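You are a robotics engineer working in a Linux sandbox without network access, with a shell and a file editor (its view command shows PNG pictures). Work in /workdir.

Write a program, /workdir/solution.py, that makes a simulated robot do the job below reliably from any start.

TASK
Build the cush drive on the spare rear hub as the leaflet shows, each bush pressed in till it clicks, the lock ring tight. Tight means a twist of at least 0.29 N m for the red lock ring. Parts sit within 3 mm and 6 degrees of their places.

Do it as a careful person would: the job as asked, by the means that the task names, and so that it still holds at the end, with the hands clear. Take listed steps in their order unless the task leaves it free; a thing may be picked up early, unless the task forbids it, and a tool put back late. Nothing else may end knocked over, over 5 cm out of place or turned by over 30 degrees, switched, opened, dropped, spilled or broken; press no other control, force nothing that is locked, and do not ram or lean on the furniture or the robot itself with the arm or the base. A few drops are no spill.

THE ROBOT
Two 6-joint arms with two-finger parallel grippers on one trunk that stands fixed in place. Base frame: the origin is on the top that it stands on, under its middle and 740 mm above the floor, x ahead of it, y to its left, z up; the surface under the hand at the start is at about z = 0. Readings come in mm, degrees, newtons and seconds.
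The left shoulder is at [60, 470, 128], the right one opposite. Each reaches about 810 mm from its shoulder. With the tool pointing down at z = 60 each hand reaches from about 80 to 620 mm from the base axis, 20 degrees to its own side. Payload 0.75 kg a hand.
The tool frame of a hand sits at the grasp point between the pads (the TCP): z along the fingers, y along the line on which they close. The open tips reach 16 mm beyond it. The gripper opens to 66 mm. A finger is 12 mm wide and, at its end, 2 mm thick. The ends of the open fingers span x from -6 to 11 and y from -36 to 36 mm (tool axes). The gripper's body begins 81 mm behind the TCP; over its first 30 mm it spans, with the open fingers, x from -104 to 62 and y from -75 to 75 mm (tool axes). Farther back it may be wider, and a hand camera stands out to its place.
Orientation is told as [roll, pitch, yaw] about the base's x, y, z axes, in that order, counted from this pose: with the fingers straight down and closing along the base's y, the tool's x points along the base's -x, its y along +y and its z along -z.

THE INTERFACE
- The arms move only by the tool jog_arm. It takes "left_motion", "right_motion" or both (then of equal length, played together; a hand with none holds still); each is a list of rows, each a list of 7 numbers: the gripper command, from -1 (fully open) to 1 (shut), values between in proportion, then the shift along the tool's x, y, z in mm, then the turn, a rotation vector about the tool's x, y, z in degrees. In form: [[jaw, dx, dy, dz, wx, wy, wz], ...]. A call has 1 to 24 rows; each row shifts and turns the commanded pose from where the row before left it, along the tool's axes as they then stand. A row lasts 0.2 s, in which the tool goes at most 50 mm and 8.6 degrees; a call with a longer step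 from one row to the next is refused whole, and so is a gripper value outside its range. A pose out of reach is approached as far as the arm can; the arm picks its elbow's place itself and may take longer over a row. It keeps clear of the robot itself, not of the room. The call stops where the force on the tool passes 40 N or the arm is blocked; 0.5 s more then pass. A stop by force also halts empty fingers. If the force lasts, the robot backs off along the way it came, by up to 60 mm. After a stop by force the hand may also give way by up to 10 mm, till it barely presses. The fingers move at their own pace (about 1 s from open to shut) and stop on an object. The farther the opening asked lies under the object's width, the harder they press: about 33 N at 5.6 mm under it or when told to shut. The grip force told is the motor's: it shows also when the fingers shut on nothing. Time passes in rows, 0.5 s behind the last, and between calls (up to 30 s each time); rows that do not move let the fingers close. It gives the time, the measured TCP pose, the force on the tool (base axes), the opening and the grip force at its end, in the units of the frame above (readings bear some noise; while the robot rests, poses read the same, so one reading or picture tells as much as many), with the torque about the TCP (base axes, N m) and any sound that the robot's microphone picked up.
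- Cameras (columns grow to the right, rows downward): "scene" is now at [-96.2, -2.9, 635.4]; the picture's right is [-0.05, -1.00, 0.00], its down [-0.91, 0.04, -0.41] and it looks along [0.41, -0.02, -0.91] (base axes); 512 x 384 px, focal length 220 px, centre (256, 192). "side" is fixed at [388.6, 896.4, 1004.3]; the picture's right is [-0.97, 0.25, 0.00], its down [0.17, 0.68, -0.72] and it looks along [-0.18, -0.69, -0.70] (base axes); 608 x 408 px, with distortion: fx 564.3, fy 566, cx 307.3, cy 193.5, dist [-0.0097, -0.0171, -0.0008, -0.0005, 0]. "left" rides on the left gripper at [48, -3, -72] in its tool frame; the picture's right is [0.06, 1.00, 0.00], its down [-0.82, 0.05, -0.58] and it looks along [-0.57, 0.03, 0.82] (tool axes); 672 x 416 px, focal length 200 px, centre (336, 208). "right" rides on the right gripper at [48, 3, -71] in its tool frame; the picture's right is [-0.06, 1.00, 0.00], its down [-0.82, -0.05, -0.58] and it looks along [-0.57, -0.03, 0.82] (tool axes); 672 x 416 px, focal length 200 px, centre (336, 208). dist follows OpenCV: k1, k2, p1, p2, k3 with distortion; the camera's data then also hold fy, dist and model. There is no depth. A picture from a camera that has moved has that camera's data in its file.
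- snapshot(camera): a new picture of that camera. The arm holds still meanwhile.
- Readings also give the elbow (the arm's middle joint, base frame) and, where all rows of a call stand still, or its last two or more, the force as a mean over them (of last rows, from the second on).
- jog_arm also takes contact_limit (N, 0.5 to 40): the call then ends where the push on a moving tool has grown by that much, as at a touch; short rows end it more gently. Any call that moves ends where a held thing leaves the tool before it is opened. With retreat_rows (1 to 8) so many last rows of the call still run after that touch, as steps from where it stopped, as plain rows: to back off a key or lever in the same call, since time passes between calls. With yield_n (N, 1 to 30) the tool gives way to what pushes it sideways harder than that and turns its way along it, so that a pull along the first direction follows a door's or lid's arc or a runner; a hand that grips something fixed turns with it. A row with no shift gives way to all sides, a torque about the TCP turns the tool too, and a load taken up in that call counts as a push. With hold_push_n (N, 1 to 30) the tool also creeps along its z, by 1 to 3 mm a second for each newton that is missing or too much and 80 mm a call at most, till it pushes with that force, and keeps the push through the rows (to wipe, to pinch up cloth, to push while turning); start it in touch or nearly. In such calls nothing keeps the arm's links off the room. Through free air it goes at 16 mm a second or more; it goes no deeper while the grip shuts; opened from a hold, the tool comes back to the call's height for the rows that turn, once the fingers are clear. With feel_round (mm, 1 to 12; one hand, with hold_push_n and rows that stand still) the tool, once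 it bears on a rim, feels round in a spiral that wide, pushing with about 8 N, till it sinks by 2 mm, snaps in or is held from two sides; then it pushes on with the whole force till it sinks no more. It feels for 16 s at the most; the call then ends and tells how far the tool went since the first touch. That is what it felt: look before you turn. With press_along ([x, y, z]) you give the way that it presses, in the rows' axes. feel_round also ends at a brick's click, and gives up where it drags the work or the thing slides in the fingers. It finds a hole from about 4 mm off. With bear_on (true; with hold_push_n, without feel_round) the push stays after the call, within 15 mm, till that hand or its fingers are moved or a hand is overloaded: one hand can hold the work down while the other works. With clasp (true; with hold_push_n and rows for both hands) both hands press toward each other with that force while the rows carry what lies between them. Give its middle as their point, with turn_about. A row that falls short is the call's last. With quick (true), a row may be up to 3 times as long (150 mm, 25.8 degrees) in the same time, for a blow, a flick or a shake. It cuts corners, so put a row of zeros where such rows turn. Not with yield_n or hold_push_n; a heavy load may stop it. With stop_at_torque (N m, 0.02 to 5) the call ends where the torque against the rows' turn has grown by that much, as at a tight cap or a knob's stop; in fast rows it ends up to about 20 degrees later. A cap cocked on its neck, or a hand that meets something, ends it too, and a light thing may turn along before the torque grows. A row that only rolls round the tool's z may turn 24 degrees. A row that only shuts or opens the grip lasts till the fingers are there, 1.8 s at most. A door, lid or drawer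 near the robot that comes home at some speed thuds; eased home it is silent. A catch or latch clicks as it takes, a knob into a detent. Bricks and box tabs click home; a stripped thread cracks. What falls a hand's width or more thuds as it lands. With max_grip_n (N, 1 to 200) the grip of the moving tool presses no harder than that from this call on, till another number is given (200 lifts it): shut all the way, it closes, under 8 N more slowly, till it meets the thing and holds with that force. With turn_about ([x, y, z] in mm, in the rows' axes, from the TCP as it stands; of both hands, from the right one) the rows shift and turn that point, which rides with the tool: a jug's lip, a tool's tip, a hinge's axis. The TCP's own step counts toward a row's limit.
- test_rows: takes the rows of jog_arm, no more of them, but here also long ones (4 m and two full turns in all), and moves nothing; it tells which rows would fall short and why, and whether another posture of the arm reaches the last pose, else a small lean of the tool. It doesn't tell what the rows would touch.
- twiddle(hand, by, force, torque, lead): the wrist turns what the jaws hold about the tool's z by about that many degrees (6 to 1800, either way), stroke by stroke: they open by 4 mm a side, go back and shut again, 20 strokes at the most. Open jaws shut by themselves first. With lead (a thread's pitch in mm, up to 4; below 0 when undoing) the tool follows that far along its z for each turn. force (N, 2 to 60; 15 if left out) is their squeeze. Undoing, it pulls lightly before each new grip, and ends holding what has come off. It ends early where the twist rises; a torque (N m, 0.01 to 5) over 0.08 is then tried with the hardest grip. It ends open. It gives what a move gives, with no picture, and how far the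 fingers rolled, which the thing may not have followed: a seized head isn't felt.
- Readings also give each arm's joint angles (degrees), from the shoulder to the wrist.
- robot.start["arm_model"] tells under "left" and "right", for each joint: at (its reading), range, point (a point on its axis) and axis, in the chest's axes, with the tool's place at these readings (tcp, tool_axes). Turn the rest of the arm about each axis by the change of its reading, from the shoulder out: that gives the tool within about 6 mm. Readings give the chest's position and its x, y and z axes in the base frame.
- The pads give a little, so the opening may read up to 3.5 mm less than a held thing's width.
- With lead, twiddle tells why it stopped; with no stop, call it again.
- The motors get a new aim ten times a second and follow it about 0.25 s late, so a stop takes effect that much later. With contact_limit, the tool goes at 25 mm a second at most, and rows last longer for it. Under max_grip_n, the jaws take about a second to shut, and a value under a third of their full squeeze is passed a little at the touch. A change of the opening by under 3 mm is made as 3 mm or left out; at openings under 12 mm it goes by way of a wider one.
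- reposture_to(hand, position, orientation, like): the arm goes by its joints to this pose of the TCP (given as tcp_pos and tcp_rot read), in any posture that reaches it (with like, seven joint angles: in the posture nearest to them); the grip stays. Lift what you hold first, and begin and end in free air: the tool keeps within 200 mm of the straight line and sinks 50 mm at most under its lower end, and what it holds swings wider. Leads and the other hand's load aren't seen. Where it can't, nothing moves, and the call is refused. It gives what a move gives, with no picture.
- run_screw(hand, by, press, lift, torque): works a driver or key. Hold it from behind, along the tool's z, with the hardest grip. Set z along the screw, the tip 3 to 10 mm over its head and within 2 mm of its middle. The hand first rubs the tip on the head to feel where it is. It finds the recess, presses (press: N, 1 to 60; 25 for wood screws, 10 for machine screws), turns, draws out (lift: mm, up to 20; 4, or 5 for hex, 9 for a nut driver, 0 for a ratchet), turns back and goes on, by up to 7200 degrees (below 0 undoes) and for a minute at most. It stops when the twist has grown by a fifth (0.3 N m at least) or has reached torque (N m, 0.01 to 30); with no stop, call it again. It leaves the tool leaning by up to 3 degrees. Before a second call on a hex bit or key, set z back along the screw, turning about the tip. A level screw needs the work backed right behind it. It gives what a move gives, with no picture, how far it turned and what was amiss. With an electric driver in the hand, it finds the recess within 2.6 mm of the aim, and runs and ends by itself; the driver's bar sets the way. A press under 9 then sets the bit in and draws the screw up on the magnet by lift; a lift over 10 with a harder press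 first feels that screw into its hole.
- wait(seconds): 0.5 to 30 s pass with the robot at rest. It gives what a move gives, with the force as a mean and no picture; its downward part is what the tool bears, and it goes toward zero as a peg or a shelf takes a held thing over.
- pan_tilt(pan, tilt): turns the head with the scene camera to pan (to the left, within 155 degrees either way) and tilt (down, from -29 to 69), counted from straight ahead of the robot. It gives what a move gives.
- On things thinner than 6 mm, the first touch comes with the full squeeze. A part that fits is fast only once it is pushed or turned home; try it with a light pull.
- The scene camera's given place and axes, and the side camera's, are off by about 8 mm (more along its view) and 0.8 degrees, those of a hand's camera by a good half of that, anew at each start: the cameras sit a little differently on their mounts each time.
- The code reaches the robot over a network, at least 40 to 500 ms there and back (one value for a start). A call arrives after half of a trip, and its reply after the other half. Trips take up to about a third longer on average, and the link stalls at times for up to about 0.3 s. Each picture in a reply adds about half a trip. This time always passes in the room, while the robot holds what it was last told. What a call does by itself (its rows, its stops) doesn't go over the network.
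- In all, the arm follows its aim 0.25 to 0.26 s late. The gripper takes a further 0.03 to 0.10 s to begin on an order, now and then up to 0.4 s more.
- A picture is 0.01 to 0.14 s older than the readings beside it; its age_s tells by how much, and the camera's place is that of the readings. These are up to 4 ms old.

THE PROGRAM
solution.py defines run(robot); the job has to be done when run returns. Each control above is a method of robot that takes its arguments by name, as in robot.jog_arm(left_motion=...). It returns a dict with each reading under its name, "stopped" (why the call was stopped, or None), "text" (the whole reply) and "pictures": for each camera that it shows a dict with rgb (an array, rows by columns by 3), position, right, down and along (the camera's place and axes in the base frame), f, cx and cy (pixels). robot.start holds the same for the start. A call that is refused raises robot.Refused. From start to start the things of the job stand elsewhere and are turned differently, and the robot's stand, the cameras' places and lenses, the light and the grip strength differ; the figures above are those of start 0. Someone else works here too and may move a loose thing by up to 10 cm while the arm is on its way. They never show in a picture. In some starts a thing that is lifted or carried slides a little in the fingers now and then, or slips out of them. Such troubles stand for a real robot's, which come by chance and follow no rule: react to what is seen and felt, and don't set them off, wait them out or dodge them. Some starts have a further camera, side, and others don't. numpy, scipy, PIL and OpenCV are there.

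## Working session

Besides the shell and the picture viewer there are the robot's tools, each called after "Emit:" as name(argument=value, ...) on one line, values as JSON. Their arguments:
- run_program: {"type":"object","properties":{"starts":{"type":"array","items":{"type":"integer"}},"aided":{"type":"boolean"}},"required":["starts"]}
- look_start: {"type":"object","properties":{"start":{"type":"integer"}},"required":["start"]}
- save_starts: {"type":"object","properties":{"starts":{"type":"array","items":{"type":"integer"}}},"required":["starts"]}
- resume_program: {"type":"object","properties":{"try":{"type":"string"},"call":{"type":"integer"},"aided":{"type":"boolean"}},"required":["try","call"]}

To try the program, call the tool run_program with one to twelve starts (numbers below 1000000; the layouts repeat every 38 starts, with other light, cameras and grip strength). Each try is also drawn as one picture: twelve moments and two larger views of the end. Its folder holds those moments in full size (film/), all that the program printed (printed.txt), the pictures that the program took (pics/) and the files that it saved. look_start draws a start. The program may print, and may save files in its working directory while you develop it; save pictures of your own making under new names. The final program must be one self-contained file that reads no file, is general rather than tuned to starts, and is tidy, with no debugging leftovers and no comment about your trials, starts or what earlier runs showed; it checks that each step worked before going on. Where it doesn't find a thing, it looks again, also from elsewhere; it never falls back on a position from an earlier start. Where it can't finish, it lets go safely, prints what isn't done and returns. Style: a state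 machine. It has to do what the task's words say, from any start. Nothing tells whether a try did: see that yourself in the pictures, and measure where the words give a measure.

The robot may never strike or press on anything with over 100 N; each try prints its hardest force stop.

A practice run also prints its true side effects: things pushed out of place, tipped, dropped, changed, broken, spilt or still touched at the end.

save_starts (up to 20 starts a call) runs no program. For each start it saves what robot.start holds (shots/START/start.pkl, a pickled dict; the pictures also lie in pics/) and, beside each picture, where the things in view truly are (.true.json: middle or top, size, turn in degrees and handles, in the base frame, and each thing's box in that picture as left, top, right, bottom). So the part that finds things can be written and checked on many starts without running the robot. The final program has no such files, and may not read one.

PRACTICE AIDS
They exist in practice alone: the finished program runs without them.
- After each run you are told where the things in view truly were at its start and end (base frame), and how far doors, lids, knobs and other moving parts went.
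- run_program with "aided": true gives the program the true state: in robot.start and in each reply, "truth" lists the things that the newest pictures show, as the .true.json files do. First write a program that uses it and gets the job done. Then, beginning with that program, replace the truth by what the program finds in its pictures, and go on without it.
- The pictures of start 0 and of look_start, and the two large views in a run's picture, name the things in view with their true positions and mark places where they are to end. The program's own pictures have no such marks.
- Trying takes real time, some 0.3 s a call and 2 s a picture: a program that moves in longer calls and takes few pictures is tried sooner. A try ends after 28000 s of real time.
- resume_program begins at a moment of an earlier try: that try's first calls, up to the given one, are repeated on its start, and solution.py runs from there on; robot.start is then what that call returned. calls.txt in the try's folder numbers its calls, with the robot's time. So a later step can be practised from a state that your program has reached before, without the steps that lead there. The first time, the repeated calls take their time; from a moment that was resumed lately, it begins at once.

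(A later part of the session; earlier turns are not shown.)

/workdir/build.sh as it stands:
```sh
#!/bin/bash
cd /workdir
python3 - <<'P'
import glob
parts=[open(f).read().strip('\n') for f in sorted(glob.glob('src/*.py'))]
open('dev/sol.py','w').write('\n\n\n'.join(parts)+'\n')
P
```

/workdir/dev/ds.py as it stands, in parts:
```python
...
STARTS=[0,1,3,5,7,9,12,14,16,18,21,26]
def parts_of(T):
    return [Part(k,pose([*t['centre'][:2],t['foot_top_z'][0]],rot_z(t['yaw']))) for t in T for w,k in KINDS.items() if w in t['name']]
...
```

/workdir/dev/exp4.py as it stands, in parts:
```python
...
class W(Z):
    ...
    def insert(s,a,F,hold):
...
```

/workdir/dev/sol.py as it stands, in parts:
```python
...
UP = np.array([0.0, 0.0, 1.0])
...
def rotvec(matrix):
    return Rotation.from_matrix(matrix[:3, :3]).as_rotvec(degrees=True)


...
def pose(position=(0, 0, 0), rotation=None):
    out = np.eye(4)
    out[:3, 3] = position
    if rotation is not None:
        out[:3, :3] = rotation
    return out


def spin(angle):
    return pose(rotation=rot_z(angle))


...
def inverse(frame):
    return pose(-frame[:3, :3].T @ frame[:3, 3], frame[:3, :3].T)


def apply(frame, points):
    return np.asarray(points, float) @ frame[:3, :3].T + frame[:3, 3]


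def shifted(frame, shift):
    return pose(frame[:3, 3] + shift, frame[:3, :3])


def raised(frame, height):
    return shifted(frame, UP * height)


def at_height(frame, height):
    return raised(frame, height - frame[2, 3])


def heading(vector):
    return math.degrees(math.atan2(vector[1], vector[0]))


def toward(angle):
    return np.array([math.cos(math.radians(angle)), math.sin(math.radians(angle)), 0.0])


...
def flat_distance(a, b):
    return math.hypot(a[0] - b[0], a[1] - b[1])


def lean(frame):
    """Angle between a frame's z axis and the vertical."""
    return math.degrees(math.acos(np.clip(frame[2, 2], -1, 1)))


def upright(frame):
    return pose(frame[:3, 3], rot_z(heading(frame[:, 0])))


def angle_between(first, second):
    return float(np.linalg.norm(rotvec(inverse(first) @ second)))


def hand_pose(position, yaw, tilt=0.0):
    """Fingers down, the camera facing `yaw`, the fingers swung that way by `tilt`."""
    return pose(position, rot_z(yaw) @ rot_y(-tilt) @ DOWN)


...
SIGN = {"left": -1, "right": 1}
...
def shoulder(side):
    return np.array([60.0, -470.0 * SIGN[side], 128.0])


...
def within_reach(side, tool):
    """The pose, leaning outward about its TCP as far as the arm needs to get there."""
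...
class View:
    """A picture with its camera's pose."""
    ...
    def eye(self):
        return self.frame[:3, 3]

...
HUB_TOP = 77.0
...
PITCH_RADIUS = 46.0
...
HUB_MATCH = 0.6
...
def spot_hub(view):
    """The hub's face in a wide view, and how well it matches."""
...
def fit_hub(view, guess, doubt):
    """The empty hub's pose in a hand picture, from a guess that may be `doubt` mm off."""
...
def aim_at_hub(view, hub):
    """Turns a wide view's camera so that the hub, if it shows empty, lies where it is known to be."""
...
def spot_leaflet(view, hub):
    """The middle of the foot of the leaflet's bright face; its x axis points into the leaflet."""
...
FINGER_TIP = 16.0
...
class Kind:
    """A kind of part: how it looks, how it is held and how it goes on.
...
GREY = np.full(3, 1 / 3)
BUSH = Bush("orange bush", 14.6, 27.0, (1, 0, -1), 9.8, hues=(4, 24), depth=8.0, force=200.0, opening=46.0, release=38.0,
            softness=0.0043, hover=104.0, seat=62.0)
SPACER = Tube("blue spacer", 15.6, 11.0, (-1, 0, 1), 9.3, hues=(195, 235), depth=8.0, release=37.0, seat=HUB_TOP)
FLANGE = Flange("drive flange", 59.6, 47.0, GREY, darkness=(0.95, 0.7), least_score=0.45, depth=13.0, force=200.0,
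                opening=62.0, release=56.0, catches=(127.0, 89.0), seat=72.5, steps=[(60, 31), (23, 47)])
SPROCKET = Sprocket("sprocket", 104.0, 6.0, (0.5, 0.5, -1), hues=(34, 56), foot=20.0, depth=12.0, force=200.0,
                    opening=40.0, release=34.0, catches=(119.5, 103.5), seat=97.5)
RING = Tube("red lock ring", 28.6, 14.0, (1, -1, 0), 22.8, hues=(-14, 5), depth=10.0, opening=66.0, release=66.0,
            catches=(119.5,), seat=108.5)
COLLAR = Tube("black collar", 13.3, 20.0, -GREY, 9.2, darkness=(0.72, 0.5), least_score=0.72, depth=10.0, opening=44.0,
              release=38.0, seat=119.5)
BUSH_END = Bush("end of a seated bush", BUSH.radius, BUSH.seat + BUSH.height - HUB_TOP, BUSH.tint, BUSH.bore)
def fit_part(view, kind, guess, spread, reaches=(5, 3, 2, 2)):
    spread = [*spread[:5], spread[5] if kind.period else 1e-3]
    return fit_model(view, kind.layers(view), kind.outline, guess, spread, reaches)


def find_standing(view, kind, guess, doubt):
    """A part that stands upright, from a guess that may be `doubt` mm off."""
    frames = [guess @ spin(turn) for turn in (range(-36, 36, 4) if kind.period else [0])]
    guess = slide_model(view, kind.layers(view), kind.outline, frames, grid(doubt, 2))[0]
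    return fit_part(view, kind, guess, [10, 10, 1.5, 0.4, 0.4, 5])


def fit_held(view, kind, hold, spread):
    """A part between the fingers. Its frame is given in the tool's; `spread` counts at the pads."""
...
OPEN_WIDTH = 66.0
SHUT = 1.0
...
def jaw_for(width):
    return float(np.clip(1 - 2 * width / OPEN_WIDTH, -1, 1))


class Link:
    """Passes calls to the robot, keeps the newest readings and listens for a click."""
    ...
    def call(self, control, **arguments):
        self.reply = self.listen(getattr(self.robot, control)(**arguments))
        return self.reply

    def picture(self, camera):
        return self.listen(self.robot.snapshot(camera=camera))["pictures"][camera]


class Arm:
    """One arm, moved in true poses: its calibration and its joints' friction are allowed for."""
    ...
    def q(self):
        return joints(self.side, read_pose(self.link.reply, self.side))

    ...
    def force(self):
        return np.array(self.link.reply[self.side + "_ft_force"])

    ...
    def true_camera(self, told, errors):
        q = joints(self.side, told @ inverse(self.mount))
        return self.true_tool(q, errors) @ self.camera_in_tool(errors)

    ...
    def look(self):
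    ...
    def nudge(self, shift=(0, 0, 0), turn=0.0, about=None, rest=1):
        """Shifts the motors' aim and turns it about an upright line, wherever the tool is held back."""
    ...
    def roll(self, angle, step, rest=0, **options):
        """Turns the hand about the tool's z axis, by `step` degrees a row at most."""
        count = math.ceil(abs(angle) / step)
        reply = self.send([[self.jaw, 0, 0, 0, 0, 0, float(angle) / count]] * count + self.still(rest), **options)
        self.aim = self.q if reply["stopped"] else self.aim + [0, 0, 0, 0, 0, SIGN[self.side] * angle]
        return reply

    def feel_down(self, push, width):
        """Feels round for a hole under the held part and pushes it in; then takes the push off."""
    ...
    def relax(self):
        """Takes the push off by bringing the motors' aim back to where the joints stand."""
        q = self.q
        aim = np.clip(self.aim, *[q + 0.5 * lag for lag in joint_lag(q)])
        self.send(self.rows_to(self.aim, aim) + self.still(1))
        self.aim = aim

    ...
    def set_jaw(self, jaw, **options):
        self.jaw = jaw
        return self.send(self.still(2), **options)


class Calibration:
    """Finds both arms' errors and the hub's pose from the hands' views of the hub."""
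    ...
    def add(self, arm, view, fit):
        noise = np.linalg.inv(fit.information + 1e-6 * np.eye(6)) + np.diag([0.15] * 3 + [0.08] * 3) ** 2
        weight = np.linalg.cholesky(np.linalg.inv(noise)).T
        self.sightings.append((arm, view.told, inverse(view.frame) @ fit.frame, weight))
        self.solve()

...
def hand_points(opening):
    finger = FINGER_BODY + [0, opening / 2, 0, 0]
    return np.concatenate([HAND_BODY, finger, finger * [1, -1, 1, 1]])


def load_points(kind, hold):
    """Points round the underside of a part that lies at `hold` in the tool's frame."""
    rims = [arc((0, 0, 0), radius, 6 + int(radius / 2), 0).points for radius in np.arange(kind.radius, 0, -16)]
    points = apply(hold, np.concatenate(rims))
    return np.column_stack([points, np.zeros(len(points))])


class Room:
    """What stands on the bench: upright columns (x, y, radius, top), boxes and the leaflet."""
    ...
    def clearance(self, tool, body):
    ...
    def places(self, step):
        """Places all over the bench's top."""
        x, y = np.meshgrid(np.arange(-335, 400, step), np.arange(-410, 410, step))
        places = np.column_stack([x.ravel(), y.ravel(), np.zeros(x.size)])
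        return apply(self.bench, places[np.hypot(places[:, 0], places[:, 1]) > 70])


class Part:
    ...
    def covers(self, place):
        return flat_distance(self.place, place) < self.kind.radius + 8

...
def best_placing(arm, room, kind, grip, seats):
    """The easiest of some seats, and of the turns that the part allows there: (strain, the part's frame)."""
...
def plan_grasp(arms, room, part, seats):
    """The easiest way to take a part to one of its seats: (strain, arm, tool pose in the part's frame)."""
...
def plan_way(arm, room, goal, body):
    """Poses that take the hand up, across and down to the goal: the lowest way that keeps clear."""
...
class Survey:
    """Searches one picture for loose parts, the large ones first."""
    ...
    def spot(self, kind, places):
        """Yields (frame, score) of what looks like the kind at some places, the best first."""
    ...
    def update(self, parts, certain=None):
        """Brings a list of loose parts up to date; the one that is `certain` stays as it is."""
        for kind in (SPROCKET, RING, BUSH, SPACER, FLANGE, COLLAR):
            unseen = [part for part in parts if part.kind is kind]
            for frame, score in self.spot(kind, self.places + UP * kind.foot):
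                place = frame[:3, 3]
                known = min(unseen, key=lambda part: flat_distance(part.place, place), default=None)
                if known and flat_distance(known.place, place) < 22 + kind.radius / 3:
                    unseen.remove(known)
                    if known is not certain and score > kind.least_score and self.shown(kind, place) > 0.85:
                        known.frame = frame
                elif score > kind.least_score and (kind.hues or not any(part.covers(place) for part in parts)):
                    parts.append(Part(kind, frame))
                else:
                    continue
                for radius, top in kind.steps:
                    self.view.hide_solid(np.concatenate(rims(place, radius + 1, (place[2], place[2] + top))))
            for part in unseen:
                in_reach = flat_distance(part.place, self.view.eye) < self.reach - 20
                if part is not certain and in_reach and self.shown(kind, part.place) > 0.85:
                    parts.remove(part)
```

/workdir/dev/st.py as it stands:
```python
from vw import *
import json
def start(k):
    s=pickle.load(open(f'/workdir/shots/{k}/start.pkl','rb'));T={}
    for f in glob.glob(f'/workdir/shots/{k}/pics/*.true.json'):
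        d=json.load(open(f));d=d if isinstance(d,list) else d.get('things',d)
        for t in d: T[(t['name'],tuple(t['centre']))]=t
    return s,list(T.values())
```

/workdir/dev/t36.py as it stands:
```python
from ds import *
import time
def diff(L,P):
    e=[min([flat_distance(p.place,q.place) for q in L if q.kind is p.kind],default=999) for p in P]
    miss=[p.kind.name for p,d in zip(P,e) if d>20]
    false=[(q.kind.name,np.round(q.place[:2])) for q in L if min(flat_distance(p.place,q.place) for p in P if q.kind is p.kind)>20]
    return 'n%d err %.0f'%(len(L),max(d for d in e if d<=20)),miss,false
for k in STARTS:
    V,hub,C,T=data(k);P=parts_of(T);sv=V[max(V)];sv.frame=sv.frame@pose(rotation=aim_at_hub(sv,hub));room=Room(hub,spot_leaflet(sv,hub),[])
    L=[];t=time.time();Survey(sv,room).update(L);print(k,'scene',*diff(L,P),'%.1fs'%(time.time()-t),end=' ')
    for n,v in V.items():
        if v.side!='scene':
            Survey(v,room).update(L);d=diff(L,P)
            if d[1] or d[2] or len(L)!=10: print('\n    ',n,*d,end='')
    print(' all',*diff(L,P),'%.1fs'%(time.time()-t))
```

```bash
cd /workdir && export OMP_NUM_THREADS=1 && python3 - <<'E'
p='src/e_survey.py';s=open(p).read()
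s=s.replace('''                place = frame[:3, 3]
                known''','''                place = frame[:3, 3]
                shown = self.shown(kind, place) if score > kind.least_score else 0
                known''')
s=s.replace("known is not certain and score > kind.least_score and self.shown(kind, place) > 0.85","known is not certain and shown > 0.85")
s=s.replace("elif score > kind.least_score and (kind.hues","elif shown > 0.65 and (kind.hues")
open(p,'w').write(s)
E
cat > src/f_job.py <<'E'
# ---------------------------------------------------------------- the job

ORDER = [BUSH] * 5 + [SPACER, FLANGE, SPROCKET, RING, COLLAR]
SPROCKET_REST = Kind("sprocket rest", 55.0, SPROCKET.foot, GREY)
GOOD_SHARE = 0.55
MOST_VISITS = 12
TIGHT_TWIST = 0.5
LOG = lambda *words: None  #DBG


class Dropped(Exception):
    """The part has left the fingers."""


class Bumped(Exception):
    """A move through free air was stopped."""


class Stuck(Exception):
    """The job cannot go on."""


class Job:
    """The state machine: each state is a method that returns the next one."""

    def __init__(self, robot):
        self.link, self.refused = Link(robot), robot.Refused
        self.arms = {side: Arm(self.link, side) for side in SIGN}
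        self.hub = self.leaflet = self.first_view = None
        self.head_error = np.eye(4)
        self.loose, self.built, self.fixtures = [], [], []
        self.tight = False
        self.arm = self.part = self.grip = self.hold = self.seat = None
        self.seats, self.aside = [], False
        self.visits = {}

    def run(self):
        state = self.find_hub
        while state:
            try:
                key = state.__name__, len(self.built)
                self.visits[key] = self.visits.get(key, 0) + 1
                LOG("==", *key, "t=%.0f" % self.link.reply["clock"])  #DBG
                if self.visits[key] > MOST_VISITS:
                    raise Stuck("the step '%s' keeps failing" % state.__name__)
                state = state()
            except Dropped:
                state = self.recover
            except Bumped:
                state = self.back_off
            except (Stuck, self.refused) as trouble:
                state = self.give_up(trouble)

    # -- what the states share

    def visit(self, state):
        return self.visits.get((state.__name__, len(self.built)), 0)

    def room(self, *extra):
        parts = [part for part in self.loose + self.built + self.fixtures if part is not self.part]
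        return Room(self.hub, self.leaflet, parts + list(extra))

    def free_seats(self, kind):
        seat = at_height(self.hub, kind.seat)
        if kind is not BUSH:
            return [seat]
        pockets = [seat @ spin(turn) @ pose([PITCH_RADIUS, 0, 0]) for turn in range(0, 360, 72)]
        return [pocket for pocket in pockets if not any(part.covers(pocket[:3, 3]) for part in self.built)]

    def free_spots(self, kind):
        """Places on the bench with much room round them."""
        room, body = self.room(), load_points(kind, np.eye(4))
        spots = [pose(place) for place in room.places(40.0)
                 if 130 < place[0] < 400 and flat_distance(place, self.hub[:3, 3]) > 170]
        halves = [[spot for spot in spots if spot[1, 3] * sign > 0] for sign in (-1, 1)]
        return [spot for half in halves for spot in sorted(half, key=lambda spot: -room.clearance(raised(spot, 1), body))[:2]]

    def survey(self, view, certain=None):
        Survey(view, Room(self.hub, self.leaflet, self.built + self.fixtures)).update(self.loose, certain)
        LOG("map", *["%s(%.0f,%.0f)" % (p.kind.name.split()[-1][:3], *p.place[:2]) for p in self.loose])  #DBG

    def scene(self):
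        view = View(self.link.picture("scene"))
        view.frame = view.frame @ self.head_error
        return view

    def holding(self):
        return self.hold is not None and self.arm.width > self.part.kind.width - 12

    def held_height(self):
        return (self.arm.tool @ self.hold)[2, 3]

    def move(self, *tools, touching=False, **options):
        reply = self.arm.move(*tools, touching=touching, **options)
        LOG("mv", "z%.1f" % (self.held_height() if self.hold is not None else self.arm.tool[2, 3]), self.arm.tool[:3, 3] - tools[-1][:3, 3], self.arm.force, "w%.1f" % self.arm.width)  #DBG
        if self.hold is not None and not self.holding():
            raise Dropped
        if reply["stopped"] and not touching:
            raise Bumped

    def go(self, goal):
        """Takes the hand, and what it holds, over everything to a pose."""
        body = hand_points(max(self.arm.width, OPEN_WIDTH * (1 - self.arm.jaw) / 2))
        if self.hold is not None:
            body = np.concatenate([body, load_points(self.part.kind, self.hold)])
        room = self.room(self.part) if self.part in self.loose + self.built else self.room()
        self.move(*plan_way(self.arm, room, goal, body))

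    def settle(self, goal):
        """Comes down to a pose, once more if friction leaves the hand beside it."""
        for attempt in range(3):
            self.move(*[raised(goal, height) for height in ((18, 7, 0) if attempt else (7, 0))])
            if flat_distance(self.arm.tool[:3, 3], goal[:3, 3]) < 1.2:
                break

    def park(self, arm):
        self.arm, arm.jaw = arm, -1.0
        place = hand_pose([280, -420 * SIGN[arm.side], 250], 0)
        if self.leaflet is None:
            self.move(place)
        elif np.linalg.norm(arm.tool[:3, 3] - place[:3, 3]) > 40:
            self.go(place)

    def use(self, arm):
        """Clears the bench for one arm, or for the head's view."""
        for other in sorted(self.arms.values(), key=lambda other: other is not self.arm):
            if other is not arm:
                self.park(other)
        self.arm = arm

    def let_go(self, opening):
        """Opens the fingers and lifts them clear of the part."""
        self.hold = None
        self.arm.relax()
        self.arm.set_jaw(jaw_for(opening), max_grip_n=200)
        self.move(raised(self.arm.tool, 30))

    # -- getting to know the bench

    def find_hub(self):
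        self.use(None)
        for pan, tilt in ((0, 64), (15, 58), (-15, 58), (0, 48)):
            self.link.call("pan_tilt", pan=pan, tilt=tilt)
            self.first_view = self.scene()
            self.hub, match = spot_hub(self.first_view)
            if match > HUB_MATCH:
                self.leaflet = spot_leaflet(self.first_view, self.hub)
                return self.calibrate
        raise Stuck("the hub is not to be seen")

    def calibrate(self):
        calibration, views = Calibration(self.arms, self.hub), []
        for arm in self.arms.values():
            self.use(arm)
            outward, found = heading(self.hub[:3, 3] - shoulder(arm.side)), 0
            for turn, back, height, tilt in ((0, 20, 200, 0), (-70, 0, 195, 0), (-140, 0, 200, 0), (0, 150, 130, 20),
                                             (70, 0, 195, 0), (140, 0, 200, 0), (35, 20, 215, 0), (-35, 20, 215, 0)):
                if found == 6:
                    break
                tool = hand_pose([*(calibration.hub[:3, 3] - back * toward(outward + turn))[:2], height], outward + turn, tilt)
                tools = [shifted(tool, -nearer * toward(outward)) for nearer in range(0, 200, 5)]
                tool = next(filter(arm.reaches, tools), tools[-1])
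                self.move(at_height(arm.tool, max(arm.tool[2, 3], 195)), at_height(tool, max(height, 195)), tool)
                view = arm.look()
                views.append((arm, view))
                fit = fit_hub(view, calibration.hub, 15 if found else 36)
                if fit.share > 0.5:
                    calibration.add(arm, view, fit)
                    found += 1
            LOG("cal", arm.side, found, calibration.worst, arm.errors)  #DBG
            if found < 4 or calibration.worst > 8:
                arm.errors = np.zeros(len(Arm.SPREAD))
                return self.find_hub
        self.hub = calibration.hub
        LOG(("cal", {side: arm.errors for side, arm in self.arms.items()}, self.hub))  #DBG
        self.head_error = pose(rotation=aim_at_hub(self.first_view, self.hub))
        self.first_view.frame = self.first_view.frame @ self.head_error
        self.leaflet = spot_leaflet(self.first_view, self.hub)
        self.survey(self.first_view)
        for arm, view in views:
            view.frame = arm.true_camera(view.told, arm.errors)
            self.survey(view)
        return self.choose

    def search(self):
        """Looks for the next part with the head, then with each hand from several places."""
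        def found():
            return any(part.kind is ORDER[len(self.built)] for part in self.loose)

        self.use(None)
        self.survey(self.scene())
        for x, y in ((130, 110), (-130, 110), (0, 250), (170, 280), (130, -110), (-130, -110), (0, -250), (170, -280)):
            if found():
                break
            self.use(self.arms["left" if y > 0 else "right"])
            place = apply(at_height(self.hub, 170), (x, y, 0))
            self.go(within_reach(self.arm.side, hand_pose(place, heading(place - shoulder(self.arm.side)))))
            self.survey(self.arm.look())
        if not found() and self.visit(self.search) > 2:
            raise Stuck("a part is not to be found")
        return self.choose

    # -- taking a part

    def choose(self):
        """Picks the next part, and the arm and grip for it."""
        if len(self.built) == len(ORDER):
            return self.finish
        kind = ORDER[len(self.built)]
        parts = [part for part in self.loose if part.kind is kind]
        if not parts:
            return self.search
        if kind is SPROCKET:
            mounted = Part(SPROCKET, self.free_seats(SPROCKET)[0])
            for self.part in [part for part in self.loose if part.kind in (RING, COLLAR)]:
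                if (flat_distance(self.part.place, mounted.place) < 165
                        and plan_grasp(self.arms.values(), self.room(mounted), self.part, self.free_seats(self.part.kind))[0] > 30):
                    return self.plan(aside=True)
        self.part = max(parts, key=lambda part: abs(part.place[1])) if kind is BUSH else parts[-1]
        return self.plan(aside=False)

    def plan(self, aside):
        """Plans to take the part to its seat or, where that cannot be done at once, to a freer spot."""
        self.aside, self.seats = aside, (self.free_spots if aside else self.free_seats)(self.part.kind)
        cost, arm, self.grip = plan_grasp(self.arms.values(), self.room(), self.part, self.seats)
        LOG("plan", self.part.kind.name, self.part.place, "aside" * aside, "cost %.1f" % cost, arm and (arm.side, round(180 - lean(self.grip))))  #DBG
        if arm is None:
            if aside:
                raise Stuck("the %s cannot be gripped where it lies" % self.part.kind.name)
            return self.plan(aside=True)
        self.use(arm)
        return self.locate

    def locate(self):
        """Looks at the part from close by."""
        arm, part, kind = self.arm, self.part, self.part.kind
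        arm.jaw = -1.0
        if kind is SPROCKET:
            outward = heading(part.place - shoulder(arm.side))
            self.go(hand_pose([*(part.place + 15 * toward(outward))[:2], 120], outward))
        else:
            self.go(raised(part.frame @ self.grip, 60 if kind is FLANGE else 62 + kind.depth - kind.height))
        view = arm.look()
        fit = find_standing(view, kind, part.frame, 20)
        LOG("found", fit.frame[:3, 3], fit.frame[:3, 3] - part.place, "share %.2f" % fit.share, fit.count)  #DBG
        if fit.share > GOOD_SHARE:
            part.frame = upright(fit.frame)
            self.survey(view, certain=part)
            return self.grasp
        self.loose.remove(part)
        self.survey(view)
        return self.choose

    def grasp(self):
        arm, part, kind = self.arm, self.part, self.part.kind
        self.grip = plan_grasp([arm], self.room(), part, self.seats)[2]
        if self.grip is None:
            return self.choose
        arm.jaw = jaw_for(kind.opening)
        if kind.period or angle_between(arm.tool, part.frame @ self.grip) > 20:
            self.go(raised(part.frame @ self.grip, kind.depth + 28))
        self.settle(raised(part.frame @ self.grip, kind.depth + 10))
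        fit = fit_part(arm.look(), kind, part.frame, [3, 3, 1.5, 0.4, 0.4, 2])
        LOG("again", fit.frame[:3, 3] - part.place, "share %.2f" % fit.share, fit.count)  #DBG
        if fit.share < GOOD_SHARE:
            return self.locate
        part.frame = upright(fit.frame)
        self.move(raised(part.frame @ self.grip, 5), part.frame @ self.grip)
        arm.set_jaw(SHUT, max_grip_n=kind.force)
        LOG("grip w", arm.width, arm.tool[:3, 3] - (part.frame @ self.grip)[:3, 3], arm.force)  #DBG
        if not kind.width - 10 < arm.width < kind.width + 3:
            self.let_go(kind.opening)
            return self.locate
        self.hold = inverse(arm.tool) @ part.frame
        if kind is not SPROCKET:
            self.hold[1, 3] = 0
        self.loose.remove(part)
        self.move(raised(arm.tool, 25))
        self.check_hold(trust=True)
        return self.carry

    def check_hold(self, trust):
        """Sees how the part lies in the fingers; small changes count only where the picture is to be trusted."""
        view, kind = self.arm.look(), self.part.kind
        fit = fit_held(view, kind, self.hold, kind.held_spread)
        free = fit_held(view, kind, self.hold, np.maximum(kind.held_spread, (5, 0, 5, 0, 12, 0)))
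        for name, f in (("held", fit), ("free", free)):  #DBG
            LOG(name, f.frame[:3, 3] - self.hold[:3, 3], rotvec(f.frame[:3, :3] @ self.hold[:3, :3].T), "share %.2f" % f.share, f.count)  #DBG
        if trust:
            self.hold = fit.frame

    # -- putting it on

    def carry(self):
        kind = self.part.kind
        cost, self.seat = best_placing(self.arm, self.room(), kind, inverse(self.hold), self.seats)
        LOG("seat", self.seat[:3, 3], "cost %.1f" % cost)  #DBG
        if self.aside:
            return self.set_down
        self.go(self.tool_at(kind.hover + (0 if kind is BUSH else 20)))
        self.check_hold(trust=kind is SPROCKET)
        return self.press_in if kind is BUSH else self.lower

    def tool_at(self, height):
        """The tool's pose that holds the part's underside at a height over its seat."""
        return at_height(self.seat, height) @ inverse(self.hold)

    def set_down(self):
        self.go(self.tool_at(20))
        self.move(self.tool_at(8), self.tool_at(-3), touching=True, step=12)
        self.part.frame = self.seat
        self.loose.append(self.part)
        self.let_go(self.part.kind.opening)
        return self.choose

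    def press_in(self):
        self.link.clicked = False
        for height in (92, 85, 81):
            self.move(self.tool_at(height))
        self.arm.feel_down(10, 3)
        LOG("felt", (self.arm.tool @ self.hold)[:3, 3] - self.seat[:3, 3], self.arm.force, self.arm.width, self.link.clicked)  #DBG
        if not self.link.clicked and self.held_height() > HUB_TOP - 8:
            self.move(self.tool_at(BUSH.hover))
            return self.carry
        self.let_go(BUSH.release)
        return self.inspect

    def press_home(self):
        """Presses on a bush with the fingertips till it clicks."""
        arm = self.arm
        yaw = heading(-arm.tool[:, 0])
        tilt = math.degrees(math.asin(arm.tool[:3, 2] @ toward(yaw)))
        tool = hand_pose(self.seat[:3, 3] + UP * (BUSH.height + 1), yaw, tilt) @ pose([-4, 0, -FINGER_TIP])
        arm.jaw = jaw_for(19)
        self.move(raised(tool, 14))
        arm.set_jaw(jaw_for(19))
        self.move(raised(tool, 6), tool, touching=True)
        for _ in range(10):
            stopped = arm.nudge(-4 * UP)["stopped"]
            LOG("thumb", arm.tool[:3, 3] - tool[:3, 3], arm.force)  #DBG
            if stopped or self.link.clicked or arm.force[2] > 31:
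                break
        self.let_go(BUSH.release)
        return self.inspect

    def lower(self):
        """Lowers a part over the axle, feeling for the way wherever it is held up."""
        arm, kind = self.arm, self.part.kind
        self.settle(self.tool_at(kind.hover))
        for catch in kind.catches:
            for height in (catch + 16, catch + 6):
                if height < self.held_height() - 4:
                    self.move(self.tool_at(height), touching=True, step=12)
            for height in (catch - 6, catch - 11):
                if self.held_height() > catch - 3:
                    self.move(self.tool_at(height), touching=True, step=6)
            if self.held_height() > catch - 3:
                arm.feel_down(8, 4)
                LOG("felt", (self.arm.tool @ self.hold)[:3, 3] - self.seat[:3, 3], self.arm.force, self.arm.width)  #DBG
            if self.held_height() > catch - 3:
                self.move(self.tool_at(kind.hover))
                return self.carry
        for height in (kind.seat + 8, kind.seat - 2, kind.seat - 7):
            if self.held_height() > max(height + 3, kind.seat + 0.8):
                self.move(self.tool_at(height), touching=True, step=12)
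        self.let_go(kind.release)
        return self.inspect

    def inspect(self):
        """Sees whether the part sits in its place."""
        arm, part, kind = self.arm, self.part, self.part.kind
        arm.jaw = -1.0
        self.move(raised(arm.tool, 30 if kind.period else 10))
        model, home = (BUSH_END, at_height(self.seat, HUB_TOP)) if kind is BUSH else (kind, self.seat)
        fit = fit_part(arm.look(), model, home, [2, 2, 4, 2, 2, 3], (8, 5, 3, 2))
        LOG("sits", kind.name, fit.frame[:3, 3] - home[:3, 3], rotvec(inverse(home) @ fit.frame), "share %.2f" % fit.share, fit.count)  #DBG
        if kind is BUSH and not self.link.clicked:
            return self.press_home
        if kind is SPROCKET:
            self.fixtures.append(Part(SPROCKET_REST, at_height(part.frame, 0)))
        part.frame = self.seat
        self.built.append(part)
        return self.tighten if kind is RING else self.choose

    def tighten(self):
        """Runs the lock ring down with a light grip, then turns it tight with a hard one."""
        arm = min(self.arms.values(), key=lambda arm: flat_distance(shoulder(arm.side), self.hub[:3, 3]))
        self.use(arm)
        tool = hand_pose([*self.hub[:2, 3], 127], heading(self.hub[:3, 3] - shoulder(arm.side)) + 140)
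        arm.jaw = -1.0
        self.go(raised(tool, 40))
        self.move(raised(tool, 14))
        self.settle(tool)
        for _ in range(8):
            arm.set_jaw(SHUT, max_grip_n=10)
            start = arm.q[5]
            stopped = arm.roll(276, 12, stop_at_torque=0.2)["stopped"]
            turned = abs(arm.q[5] - start)
            LOG("stroke", "%.0f" % turned, arm.tool[:3, 3] - tool[:3, 3], arm.force, arm.twist, arm.width)  #DBG
            arm.set_jaw(-1.0)
            arm.roll(-max(turned, 1), 23)
            if stopped:
                break
        arm.set_jaw(SHUT, max_grip_n=200)
        for _ in range(14):
            arm.roll(2.5, 2.5, rest=2)
            LOG("twist", "%.1f" % arm.q[5], arm.tool[:3, 3] - tool[:3, 3], arm.force, arm.twist, arm.width)  #DBG
            if arm.twist > TIGHT_TWIST:
                self.tight = True
                break
        arm.set_jaw(-1.0)
        arm.aim = arm.q
        self.move(raised(arm.tool, 35))
        fit = fit_part(arm.look(), RING, at_height(self.hub, 106), [2, 2, 4, 1, 1, 0], (8, 5, 3, 2))
        LOG("ring", fit.frame[:3, 3] - self.hub[:3, 3] * [1, 1, 0], "share %.2f" % fit.share)  #DBG
        return self.choose if self.tight else self.tighten

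    # -- troubles, and the end

    def recover(self):
        self.let_go(OPEN_WIDTH)
        return self.search

    def back_off(self):
        self.arm.move(raised(self.arm.tool, 25))
        return self.carry if self.holding() else self.recover

    def finish(self):
        self.use(None)
        print("The cush drive is built.")

    def give_up(self, trouble):
        print("Stopped: %s. Not done: %s." % (trouble, ", ".join(kind.name for kind in ORDER[len(self.built):])))


def run(robot):
    Job(robot).run()
E
cat > dev/wrap.py <<'E'
import sys,traceback; sys.path.insert(0,'/workdir/dev')
import sol
from rec import *
class Rec2(Rec):
    def dump(s,x):
        super().dump(x)
        if x[0] in('cal','start'): s.T=getattr(s,'T',None) or (x[0]=='start' and x[2].get('truth'));return
        r=x[2];n=[l for l in r['text'].split('\n') if l.strip() and not l.startswith(('left','right','chest','head','clock','stops so far'))]
        if x[0]=='snapshot': n=[l for l in n if 'heard' in l]
        if n or r.get('stopped'): s.log('  >>',r.get('stopped') or '',' | '.join(n)[:200])
def go(robot,replay=None):
    robot=Rec2(robot,replay);last=[None]
    def log(*a):
        if isinstance(a[0],tuple): robot.dump(a[0]);return
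        if a[0]=='map':
            last[0]=a;return
        if last[0]: robot.log(*last[0]);last[0]=None
        robot.log(*a)
        if a[0] in('free','sits','ring') and job.part and robot.last.get('truth'):
            w={'sprocket':'quick','red lock ring':'lock'}.get(job.part.kind.name,job.part.kind.name.split()[-1]);p=job.arm.tool[:3,3]
            t=sorted([t for t in robot.last['truth'] if w in t['name']],key=lambda t:np.linalg.norm(t['centre']-p))
            if t:
                F=job.arm.tool@job.hold if job.hold is not None else job.seat
                robot.log('  TRUE-belief',t[0]['centre']-sol.apply(F,[0,0,job.part.kind.height/2]),'tilt',t[0]['tilt'],'vs %.1f'%sol.lean(F))
    sol.LOG=log;job=sol.Job(robot)
    try: job.run()
    except Exception: robot.log(traceback.format_exc());raise
E
cat > solution.py <<'E'
import sys; sys.path.insert(0,'/workdir/dev')
from wrap import go
def run(robot): go(robot)
E
./build.sh; python3 -m pyflakes dev/sol.py 2>/dev/null; cat > dev/t37.py <<'E'
from st import start
from ds import *
exec(open('/workdir/dev/t36.py').read().split('for k in STARTS')[0])
class RB: Refused=Exception
for k in range(28):
    s,T=start(k);P=parts_of(T);v=View(s['pictures']['scene']);hub,_=spot_hub(v);room=Room(hub,spot_leaflet(v,hub),[]);L=[];Survey(v,room).update(L)
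    d=diff(L,P)
    r=RB();r.start=s;j=Job(r);j.hub=hub;j.leaflet=room.leaflet;j.loose=P;j.use=lambda a:setattr(j,'arm',a);out=[]
    import sol
    sol.LOG=lambda *a:out.append('%s%s:%s'%(a[3],a[4][5:],a[5] and a[5][0][0]+str(a[5][1]))) if a[0]=='plan' else None
    t=time.time()
    while len(j.built)<10:
        j.choose();c,F=best_placing(j.arm,j.room(),j.part.kind,j.grip,j.seats);j.part.frame=F
        if not j.aside: j.loose.remove(j.part);j.built.append(j.part)
    print(k,*(d if d[1] or d[2] else ''),*out,'%.0fs'%(time.time()-t))
E
python3 dev/t37.py
```

```text
0 4.7:l0 4.8:l0 4.8:r0 10.3:l0 5.0:r0 7.1:l0 1.2:l0 10.8:r0 9.4:r10 11.2:r0 1s
1 4.6:l0 4.9:l0 10.6:l0 14.3:l18 15.3:l10 13.0:l10 4.9:r0 10.2:r0 3.1:r0 12.4:l10 1s
2 4.7:l0 4.8:l0 9.1:l0 14.3:l10 5.2:r0 8.1:r0 5.8:l10 10.8:r0 11.6:r0 11.3:r10 1s
3 4.8:l0 4.8:l0 7.9:l0 12.3:l10 4.8:r0 11.5:l0 5.9:l10 10.6:r0 15.3:r18 6.0:r0 0s
4 n11 err 9 [] [('black collar', array([583., 275.]))] 5.3:l0 5.4:l0 4.7:r0 17.6:r18 11.5:r10 15.6:l10 10.4:l18 10.1:r0 3.0:r0 7.6:r0 1s
5 n10 err 17 ['black collar'] [('black collar', array([ 315., -395.]))] 4.7:r0 4.7:l0 4.8:l0 5.0:r0 11.1:r10 13.6:l10 9.2:l10 10.1:r0 3.3:r0 5.9:r0 1s
6 4.6:l0 4.9:l0 4.8:r0 5.4:r0 7.3:r0 8.5:l0 5.4:l10 10.9:r0 6.9:r0 6.9:r0 0s
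7 4.6:l0 4.9:l0 5.3:l0 10.8:l10 17.2:l18 7.0:l0 1.9:l0 10.8:r0 8.4:r10 11.3:r10 1s
8 n9 err 17 ['orange bush'] [] 9.3:l10 4.9:l0 5.3:l0 6.6:l0 11.3:l10 7.0:l0 0.1:l0 11.1:r0 13.0:r18 20.7:r26 1s
9 5.1:l0 4.9:l0 5.6:l0 4.9:r0 11.0:r10 8.2:l0 5.4:l10 10.8:r0 4.7:r0 6.9:r0 0s
10 n11 err 15 ['black collar'] [('black collar', array([ 296., -384.])), ('black collar', array([534., 307.]))] 4.7:l0 4.8:l0 15.0:l10 15.2:l10 5.0:r0 12.9:r10 7.4:l10 10.1:r0 19.9:r10 6.0:r0 1s
11 4.7:l0 5.2:l0 5.4:l0 4.8:r0 15.5:r10 7.0:l0 0.3:l0 10.8:r0 8.3:r10 6.0:l0 1s
12 n10 err 19 ['red lock ring'] [('red lock ring', array([ 237., -317.]))] 9.0:l0 4.9:l0 4.8:r0 5.5:l0 5.2:r0 7.1:l0 0.7:l0 10.8:r0 7.1:r0 10.6:r0 1s
13 4.7:l0 4.8:l0 5.4:l0 5.5:l0 11.1:r10 7.1:l0 0.1:l0 10.7:r0 8.4:r10 11.4:r10 1s
14 5.1:l0 5.3:r0 5.6:l0 5.0:r0 11.1:r10 7.9:r0 10.0:l18 9.7:r0 3.0:r0 5.9:r0 1s
15 4.7:l0 4.9:l0 5.4:l0 4.8:r0 5.7:l0 7.0:l0 0.1:l0 10.8:r0 8.8:r10 10.3:l0 0s
16 4.6:l0 5.0:l0 5.3:l0 6.5:l0 12.2:l0 6.9:l0 0.3:l0 10.9:r0 5.7:l0 15.4:r18 1s
17 7.9:l0 8.2:l0 12.3:r10 4.9:r0 5.8:r0 16.9:l18 11.5:l18 10.1:r0 3.2:r0 7.7:r0 1s
18 9.9:l0 10.2:l10 4.7:r0 13.4:r10 7.5:r0 18.0:l18 13.8:l26 9.9:r0 5.7:r0 6.5:r0 1s
19 4.6:l0 5.6:l0 7.9:l0 12.5:l10 5.3:r0 11.2:l0 5.9:l10 10.6:r0 5.6:r0 6.4:r0 1s
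20 4.6:l0 4.9:l0 5.4:l0 5.6:l0 8.7:l0 7.0:l0 0.3:l0 11.3:r0 4.8:l0 15.7:r18 1s
21 10.5:l10 4.8:l0 7.1:l0 6.0:l0 16.0:r10 7.3:l0 0.2:l0 10.7:r0 8.3:r10 11.4:r10 1s
22 4.7:l0 5.1:l0 5.7:l0 4.8:r0 11.9:r10 7.1:l0 1.8:l0 10.9:r0 4.8:r0 8.2:r0 1s
23 4.8:l0 4.8:l0 5.8:l0 6.1:l0 7.5:r0 7.6:l0 3.8:l0 10.2:r0 6.8:r0 12.6:r10 1s
24 n9 err 17 ['orange bush'] [] 4.6:l0 4.9:l0 5.6:l0 4.9:r0 8.5:r0 8.3:l0 4.5:l0 10.9:r0 5.5:r0 24.0:r18 1s
25 4.7:l0 4.8:l0 6.1:l0 6.5:l0 4.8:r0 7.1:r0 4.2:l0 10.2:r0 4.5:r0 22.5:r26 1s
26 n10 err 19 ['drive flange', 'orange bush', 'orange bush', 'orange bush', 'red lock ring'] [('red lock ring', array([493., 105.])), ('orange bush', array([358., 401.])), ('orange bush', array([411., 140.])), ('orange bush', array([247., 297.])), ('drive flange', array([362., 270.]))] 4.7:l0 4.8:l0 5.5:l0 5.5:l0 7.0:l0 10.8:l0 0.1:l0 11.1:r0 8.3:l0 6.1:l0 1s
27 4.8:l0 4.6:r0 4.8:l0 5.6:l0 10.3:r10 7.2:l0 2.1:l0 10.9:r0 9.3:r10 11.2:r10 0s
```

Emit:
run_program(starts=[0,1,3,5,7,9], aided=true)

```text
start 0: the program ran to its end; ended at 502 s after 384 calls; force stops 0; side effects: none; picture: runs/027_start0/film.png
truly, at the start (base frame, mm): blue inner spacer middle [140.0, 146.0, 6.0], turned -68.0 degrees; five-pin drive flange middle [24.0, 228.0, 24.0], turned 78.0 degrees; quick-change sprocket middle [283.0, -255.0, 23.0], turned -93.0 degrees; black axle collar middle [100.0, -159.0, 10.0], turned -33.0 degrees; orange cush bush middle [113.0, 81.0, 14.0], turned -37.0 degrees; orange cush bush middle [302.0, 179.0, 14.0], turned -173.0 degrees; orange cush bush middle [416.0, 35.0, 14.0], turned 44.0 degrees; orange cush bush middle [123.0, 9.0, 14.0], turned -33.0 degrees; orange cush bush middle [218.0, 229.0, 14.0], turned -53.0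 degrees; red lock ring middle [402.0, -84.0, 7.0], turned 152.0 degrees; black sprocket rest middle [283.0, -255.0, 10.0], turned -103.0 degrees; cush drive leaflet middle [574.0, 62.0, 133.0], turned -91.0 degrees
truly, at the end (base frame, mm): blue inner spacer middle [140.0, 146.0, 6.0], turned -68.0 degrees; five-pin drive flange middle [24.0, 228.0, 24.0], turned 78.0 degrees; quick-change sprocket middle [283.0, -255.0, 23.0], turned -93.0 degrees; black axle collar middle [100.0, -159.0, 10.0], turned -33.0 degrees; orange cush bush middle [235.0, -19.0, 76.0], turned -74.0 degrees; orange cush bush middle [287.0, 51.0, 76.0], turned 145.0 degrees; orange cush bush middle [321.0, 7.0, 86.0], turned -75.0 degrees; orange cush bush middle [123.0, 9.0, 14.0], turned -33.0 degrees; orange cush bush middle [236.0, 35.0, 76.0], turned -34.0 degrees; red lock ring middle [402.0, -84.0, 7.0], turned 152.0 degrees; cush drive leaflet middle [574.0, 62.0, 133.0], turned -91.0 degrees; black sprocket rest middle [283.0, -255.0, 10.0], turned -103.0 degrees; steel drip pan middle [463.0, -474.0, 10.0], turned -91.0 degrees; awning hub grease tin middle [518.0, -480.0, 34.0], turned -91.0 degrees; awning contact spray can middle [638.0, -476.0, 107.0], turned -91.0 degrees
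Stopped: the step 'inspect' keeps failing. Not done: orange bush, orange bush, blue spacer, drive flange, sprocket, red lock ring, black collar.

start 1: the program ran to its end; ended at 729 s after 526 calls; force stops 0; side effects: none; picture: runs/027_start1/film.png
truly, at the start (base frame, mm): blue inner spacer middle [196.0, 211.0, 6.0], turned 50.0 degrees; five-pin drive flange middle [433.0, -36.0, 24.0], turned 60.0 degrees; quick-change sprocket middle [330.0, -256.0, 23.0], turned -80.0 degrees; black axle collar middle [141.0, 33.0, 10.0], turned 161.0 degrees; orange cush bush middle [429.0, 75.0, 14.0], turned 58.0 degrees; orange cush bush middle [286.0, 179.0, 14.0], turned -180.0 degrees; orange cush bush middle [79.0, 179.0, 14.0], turned -96.0 degrees; orange cush bush middle [374.0, 152.0, 14.0], turned 112.0 degrees; orange cush bush middle [475.0, 291.0, 14.0], turned -172.0 degrees; red lock ring middle [64.0, -116.0, 7.0], turned -54.0 degrees; black sprocket rest middle [330.0, -256.0, 10.0], turned -90.0 degrees; cush drive leaflet middle [620.0, -116.0, 133.0], turned -97.0 degrees; steel drip pan middle [530.0, 420.0, 10.0], turned -97.0 degrees
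truly, at the end (base frame, mm): blue inner spacer middle [279.0, -33.0, 84.0], turned 29.0 degrees; five-pin drive flange middle [276.0, -30.0, 97.0], turned 48.0 degrees; quick-change sprocket middle [352.0, -250.0, 23.0], turned -70.0 degrees; black axle collar middle [141.0, 33.0, 10.0], turned 161.0 degrees; orange cush bush middle [325.0, -39.0, 76.0], turned -166.0 degrees; orange cush bush middle [298.0, 9.0, 76.0], turned 146.0 degrees; orange cush bush middle [239.0, -56.0, 76.0], turned -11.0 degrees; orange cush bush middle [288.0, -78.0, 76.0], turned -103.0 degrees; orange cush bush middle [245.0, -2.0, 76.0], turned 153.0 degrees; red lock ring middle [64.0, -116.0, 7.0], turned -54.0 degrees; black sprocket rest middle [331.0, -257.0, 10.0], turned -90.0 degrees; steel drip pan middle [416.0, -533.0, 10.0], turned -97.0 degrees; awning hub grease tin middle [470.0, -544.0, 34.0], turned -97.0 degrees; cush drive leaflet middle [620.0, -116.0, 133.0], turned -97.0 degrees; awning contact spray can middle [590.0, -554.0, 107.0], turned -97.0 degrees; steel drip pan middle [530.0, 420.0, 10.0], turned -97.0 degrees
Stopped: the step 'locate' keeps failing. Not done: sprocket, red lock ring, black collar.

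start 3: the program ran to its end; ended at 576 s after 458 calls; force stops 0; side effects: none; picture: runs/027_start3/film.png
truly, at the start (base frame, mm): blue inner spacer middle [207.0, 269.0, 6.0], turned -51.0 degrees; five-pin drive flange middle [331.0, 186.0, 24.0], turned -95.0 degrees; quick-change sprocket middle [360.0, -312.0, 23.0], turned -91.0 degrees; black axle collar middle [78.0, -147.0, 10.0], turned 96.0 degrees; orange cush bush middle [465.0, 227.0, 14.0], turned -144.0 degrees; orange cush bush middle [35.0, 200.0, 14.0], turned 163.0 degrees; orange cush bush middle [409.0, 73.0, 14.0], turned -149.0 degrees; orange cush bush middle [128.0, 72.0, 14.0], turned 16.0 degrees; orange cush bush middle [213.0, 165.0, 14.0], turned -38.0 degrees; red lock ring middle [473.0, -31.0, 7.0], turned 22.0 degrees; black sprocket rest middle [360.0, -312.0, 10.0], turned -101.0 degrees; steel drip pan middle [521.0, 430.0, 10.0], turned -96.0 degrees; cush drive leaflet middle [639.0, 19.0, 133.0], turned -95.0 degrees; awning chain lube can middle [695.0, 413.0, 107.0], turned -96.0 degrees
truly, at the end (base frame, mm): blue inner spacer middle [207.0, 269.0, 6.0], turned -51.0 degrees; five-pin drive flange middle [331.0, 186.0, 24.0], turned -95.0 degrees; quick-change sprocket middle [360.0, -312.0, 23.0], turned -91.0 degrees; black axle collar middle [78.0, -147.0, 10.0], turned 96.0 degrees; orange cush bush middle [246.0, 1.0, 76.0], turned -110.0 degrees; orange cush bush middle [299.0, 13.0, 76.0], turned 148.0 degrees; orange cush bush middle [329.0, -34.0, 86.0], turned -109.0 degrees; orange cush bush middle [291.0, -74.0, 76.0], turned 17.0 degrees; orange cush bush middle [241.0, -53.0, 76.0], turned 50.0 degrees; red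 lock ring middle [473.0, -31.0, 7.0], turned 22.0 degrees; black sprocket rest middle [360.0, -312.0, 10.0], turned -101.0 degrees; steel drip pan middle [428.0, -526.0, 10.0], turned -96.0 degrees; awning hub grease tin middle [483.0, -536.0, 34.0], turned -96.0 degrees; cush drive leaflet middle [639.0, 19.0, 133.0], turned -95.0 degrees; awning contact spray can middle [602.0, -543.0, 107.0], turned -96.0 degrees
Stopped: the step 'inspect' keeps failing. Not done: orange bush, blue spacer, drive flange, sprocket, red lock ring, black collar.

start 5: the program ran to its end; ended at 814 s after 603 calls; force stops 1, the hardest at 40 N; side effects: none; picture: runs/027_start5/film.png
truly, at the start (base frame, mm): blue inner spacer middle [401.0, 293.0, 6.0], turned 49.0 degrees; five-pin drive flange middle [325.0, 170.0, 24.0], turned -68.0 degrees; quick-change sprocket middle [360.0, -201.0, 23.0], turned -82.0 degrees; black axle collar middle [314.0, -374.0, 10.0], turned 67.0 degrees; orange cush bush middle [443.0, 89.0, 14.0], turned -68.0 degrees; orange cush bush middle [400.0, -1.0, 14.0], turned 66.0 degrees; orange cush bush middle [118.0, 25.0, 14.0], turned -135.0 degrees; orange cush bush middle [142.0, -159.0, 14.0], turned 38.0 degrees; orange cush bush middle [156.0, 92.0, 14.0], turned -84.0 degrees; red lock ring middle [139.0, -257.0, 7.0], turned 160.0 degrees; black sprocket rest middle [360.0, -201.0, 10.0], turned -92.0 degrees; cush drive leaflet middle [617.0, 75.0, 133.0], turned -91.0 degrees; steel drip pan middle [460.0, 437.0, 10.0], turned -91.0 degrees
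truly, at the end (base frame, mm): blue inner spacer middle [259.0, -40.0, 84.0], turned 0.0 degrees; five-pin drive flange middle [263.0, -41.0, 97.0], turned -91.0 degrees; quick-change sprocket middle [387.0, -215.0, 23.0], turned -78.0 degrees; black axle collar middle [314.0, -374.0, 10.0], turned 67.0 degrees; orange cush bush middle [222.0, -13.0, 76.0], turned -74.0 degrees; orange cush bush middle [305.0, -41.0, 76.0], turned -174.0 degrees; orange cush bush middle [272.0, -84.0, 76.0], turned -103.0 degrees; orange cush bush middle [221.0, -67.0, 76.0], turned 50.0 degrees; orange cush bush middle [273.0, 3.0, 76.0], turned -110.0 degrees; red lock ring middle [139.0, -257.0, 7.0], turned 160.0 degrees; black sprocket rest middle [360.0, -203.0, 10.0], turned -91.0 degrees; steel drip pan middle [460.0, 437.0, 10.0], turned -91.0 degrees; cush drive leaflet middle [617.0, 75.0, 133.0], turned -91.0 degrees; awning chain lube can middle [635.0, 435.0, 107.0], turned -91.0 degrees; steel drip pan middle [448.0, -523.0, 10.0], turned -91.0 degrees; awning hub grease tin middle [503.0, -528.0, 34.0], turned -91.0 degrees
Stopped: the step 'locate' keeps failing. Not done: sprocket, red lock ring, black collar.

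start 7: the program ran to its end; ended at 660 s after 401 calls; force stops 1, the hardest at 40 N; side effects: none; picture: runs/027_start7/film.png
truly, at the start (base frame, mm): blue inner spacer middle [386.0, 315.0, 6.0], turned 168.0 degrees; five-pin drive flange middle [308.0, 204.0, 24.0], turned -18.0 degrees; quick-change sprocket middle [347.0, -196.0, 23.0], turned -88.0 degrees; black axle collar middle [124.0, -149.0, 10.0], turned 96.0 degrees; orange cush bush middle [94.0, -17.0, 14.0], turned -139.0 degrees; orange cush bush middle [106.0, 229.0, 14.0], turned -103.0 degrees; orange cush bush middle [161.0, 147.0, 14.0], turned -11.0 degrees; orange cush bush middle [489.0, 5.0, 14.0], turned 26.0 degrees; orange cush bush middle [167.0, 258.0, 14.0], turned -151.0 degrees; red lock ring middle [200.0, -139.0, 7.0], turned 86.0 degrees; steel drip pan middle [454.0, -484.0, 10.0], turned -93.0 degrees; awning hub grease tin middle [509.0, -493.0, 34.0], turned -93.0 degrees; awning contact spray can middle [629.0, -495.0, 107.0], turned -93.0 degrees; black sprocket rest middle [347.0, -196.0, 10.0], turned -98.0 degrees
truly, at the end (base frame, mm): blue inner spacer middle [386.0, 315.0, 6.0], turned 168.0 degrees; five-pin drive flange middle [308.0, 204.0, 24.0], turned -18.0 degrees; quick-change sprocket middle [347.0, -196.0, 23.0], turned -88.0 degrees; black axle collar middle [124.0, -149.0, 10.0], turned 96.0 degrees; orange cush bush middle [300.0, -38.0, 76.0], turned -56.0 degrees; orange cush bush middle [305.0, 49.0, 76.0], turned -122.0 degrees; orange cush bush middle [250.0, -18.0, 76.0], turned 82.0 degrees; orange cush bush middle [334.0, 7.0, 87.0], turned 30.0 degrees; orange cush bush middle [253.0, 36.0, 76.0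], turned -146.0 degrees; red lock ring middle [200.0, -139.0, 7.0], turned 86.0 degrees; black sprocket rest middle [347.0, -196.0, 10.0], turned -98.0 degrees; cush drive leaflet middle [630.0, -45.0, 133.0], turned -96.0 degrees; steel drip pan middle [454.0, -484.0, 10.0], turned -93.0 degrees; awning hub grease tin middle [509.0, -493.0, 34.0], turned -93.0 degrees; awning contact spray can middle [629.0, -495.0, 107.0], turned -93.0 degrees
Stopped: the step 'inspect' keeps failing. Not done: orange bush, blue spacer, drive flange, sprocket, red lock ring, black collar.

start 9: the program ran to its end; ended at 673 s after 504 calls; force stops 0; side effects: none; picture: runs/027_start9/film.png
truly, at the start (base frame, mm): blue inner spacer middle [101.0, 190.0, 6.0], turned 64.0 degrees; five-pin drive flange middle [282.0, 307.0, 24.0], turned 73.0 degrees; quick-change sprocket middle [318.0, -259.0, 23.0], turned -98.0 degrees; black axle collar middle [410.0, -118.0, 10.0], turned -127.0 degrees; orange cush bush middle [118.0, 41.0, 14.0], turned -163.0 degrees; orange cush bush middle [416.0, 102.0, 14.0], turned -141.0 degrees; orange cush bush middle [468.0, 207.0, 14.0], turned 62.0 degrees; orange cush bush middle [427.0, -14.0, 14.0], turned 53.0 degrees; orange cush bush middle [162.0, 119.0, 14.0], turned 47.0 degrees; red lock ring middle [167.0, -140.0, 7.0], turned -18.0 degrees; black sprocket rest middle [318.0, -259.0, 10.0], turned -108.0 degrees; cush drive leaflet middle [618.0, 1.0, 133.0], turned -94.0 degrees
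truly, at the end (base frame, mm): blue inner spacer middle [276.0, -8.0, 84.0], turned 74.0 degrees; five-pin drive flange middle [273.0, -5.0, 97.0], turned 49.0 degrees; quick-change sprocket middle [352.0, -251.0, 23.0], turned -74.0 degrees; black axle collar middle [410.0, -118.0, 10.0], turned -127.0 degrees; orange cush bush middle [286.0, -52.0, 76.0], turned -143.0 degrees; orange cush bush middle [237.0, -31.0, 76.0], turned -97.0 degrees; orange cush bush middle [242.0, 23.0, 76.0], turned 95.0 degrees; orange cush bush middle [322.0, -12.0, 76.0], turned 136.0 degrees; orange cush bush middle [294.0, 35.0, 76.0], turned 14.0 degrees; red lock ring middle [167.0, -140.0, 7.0], turned -18.0 degrees; black sprocket rest middle [319.0, -258.0, 10.0], turned -108.0 degrees; cush drive leaflet middle [618.0, 1.0, 133.0], turned -94.0 degrees; steel drip pan middle [425.0, -504.0, 10.0], turned -95.0 degrees; steel drip pan middle [516.0, 452.0, 10.0], turned -95.0 degrees; awning hub grease tin middle [479.0, -514.0, 34.0], turned -95.0 degrees; awning contact spray can middle [599.0, -520.0, 107.0], turned -95.0 degrees
Stopped: the step 'locate' keeps failing. Not done: sprocket, red lock ring, black collar.
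```

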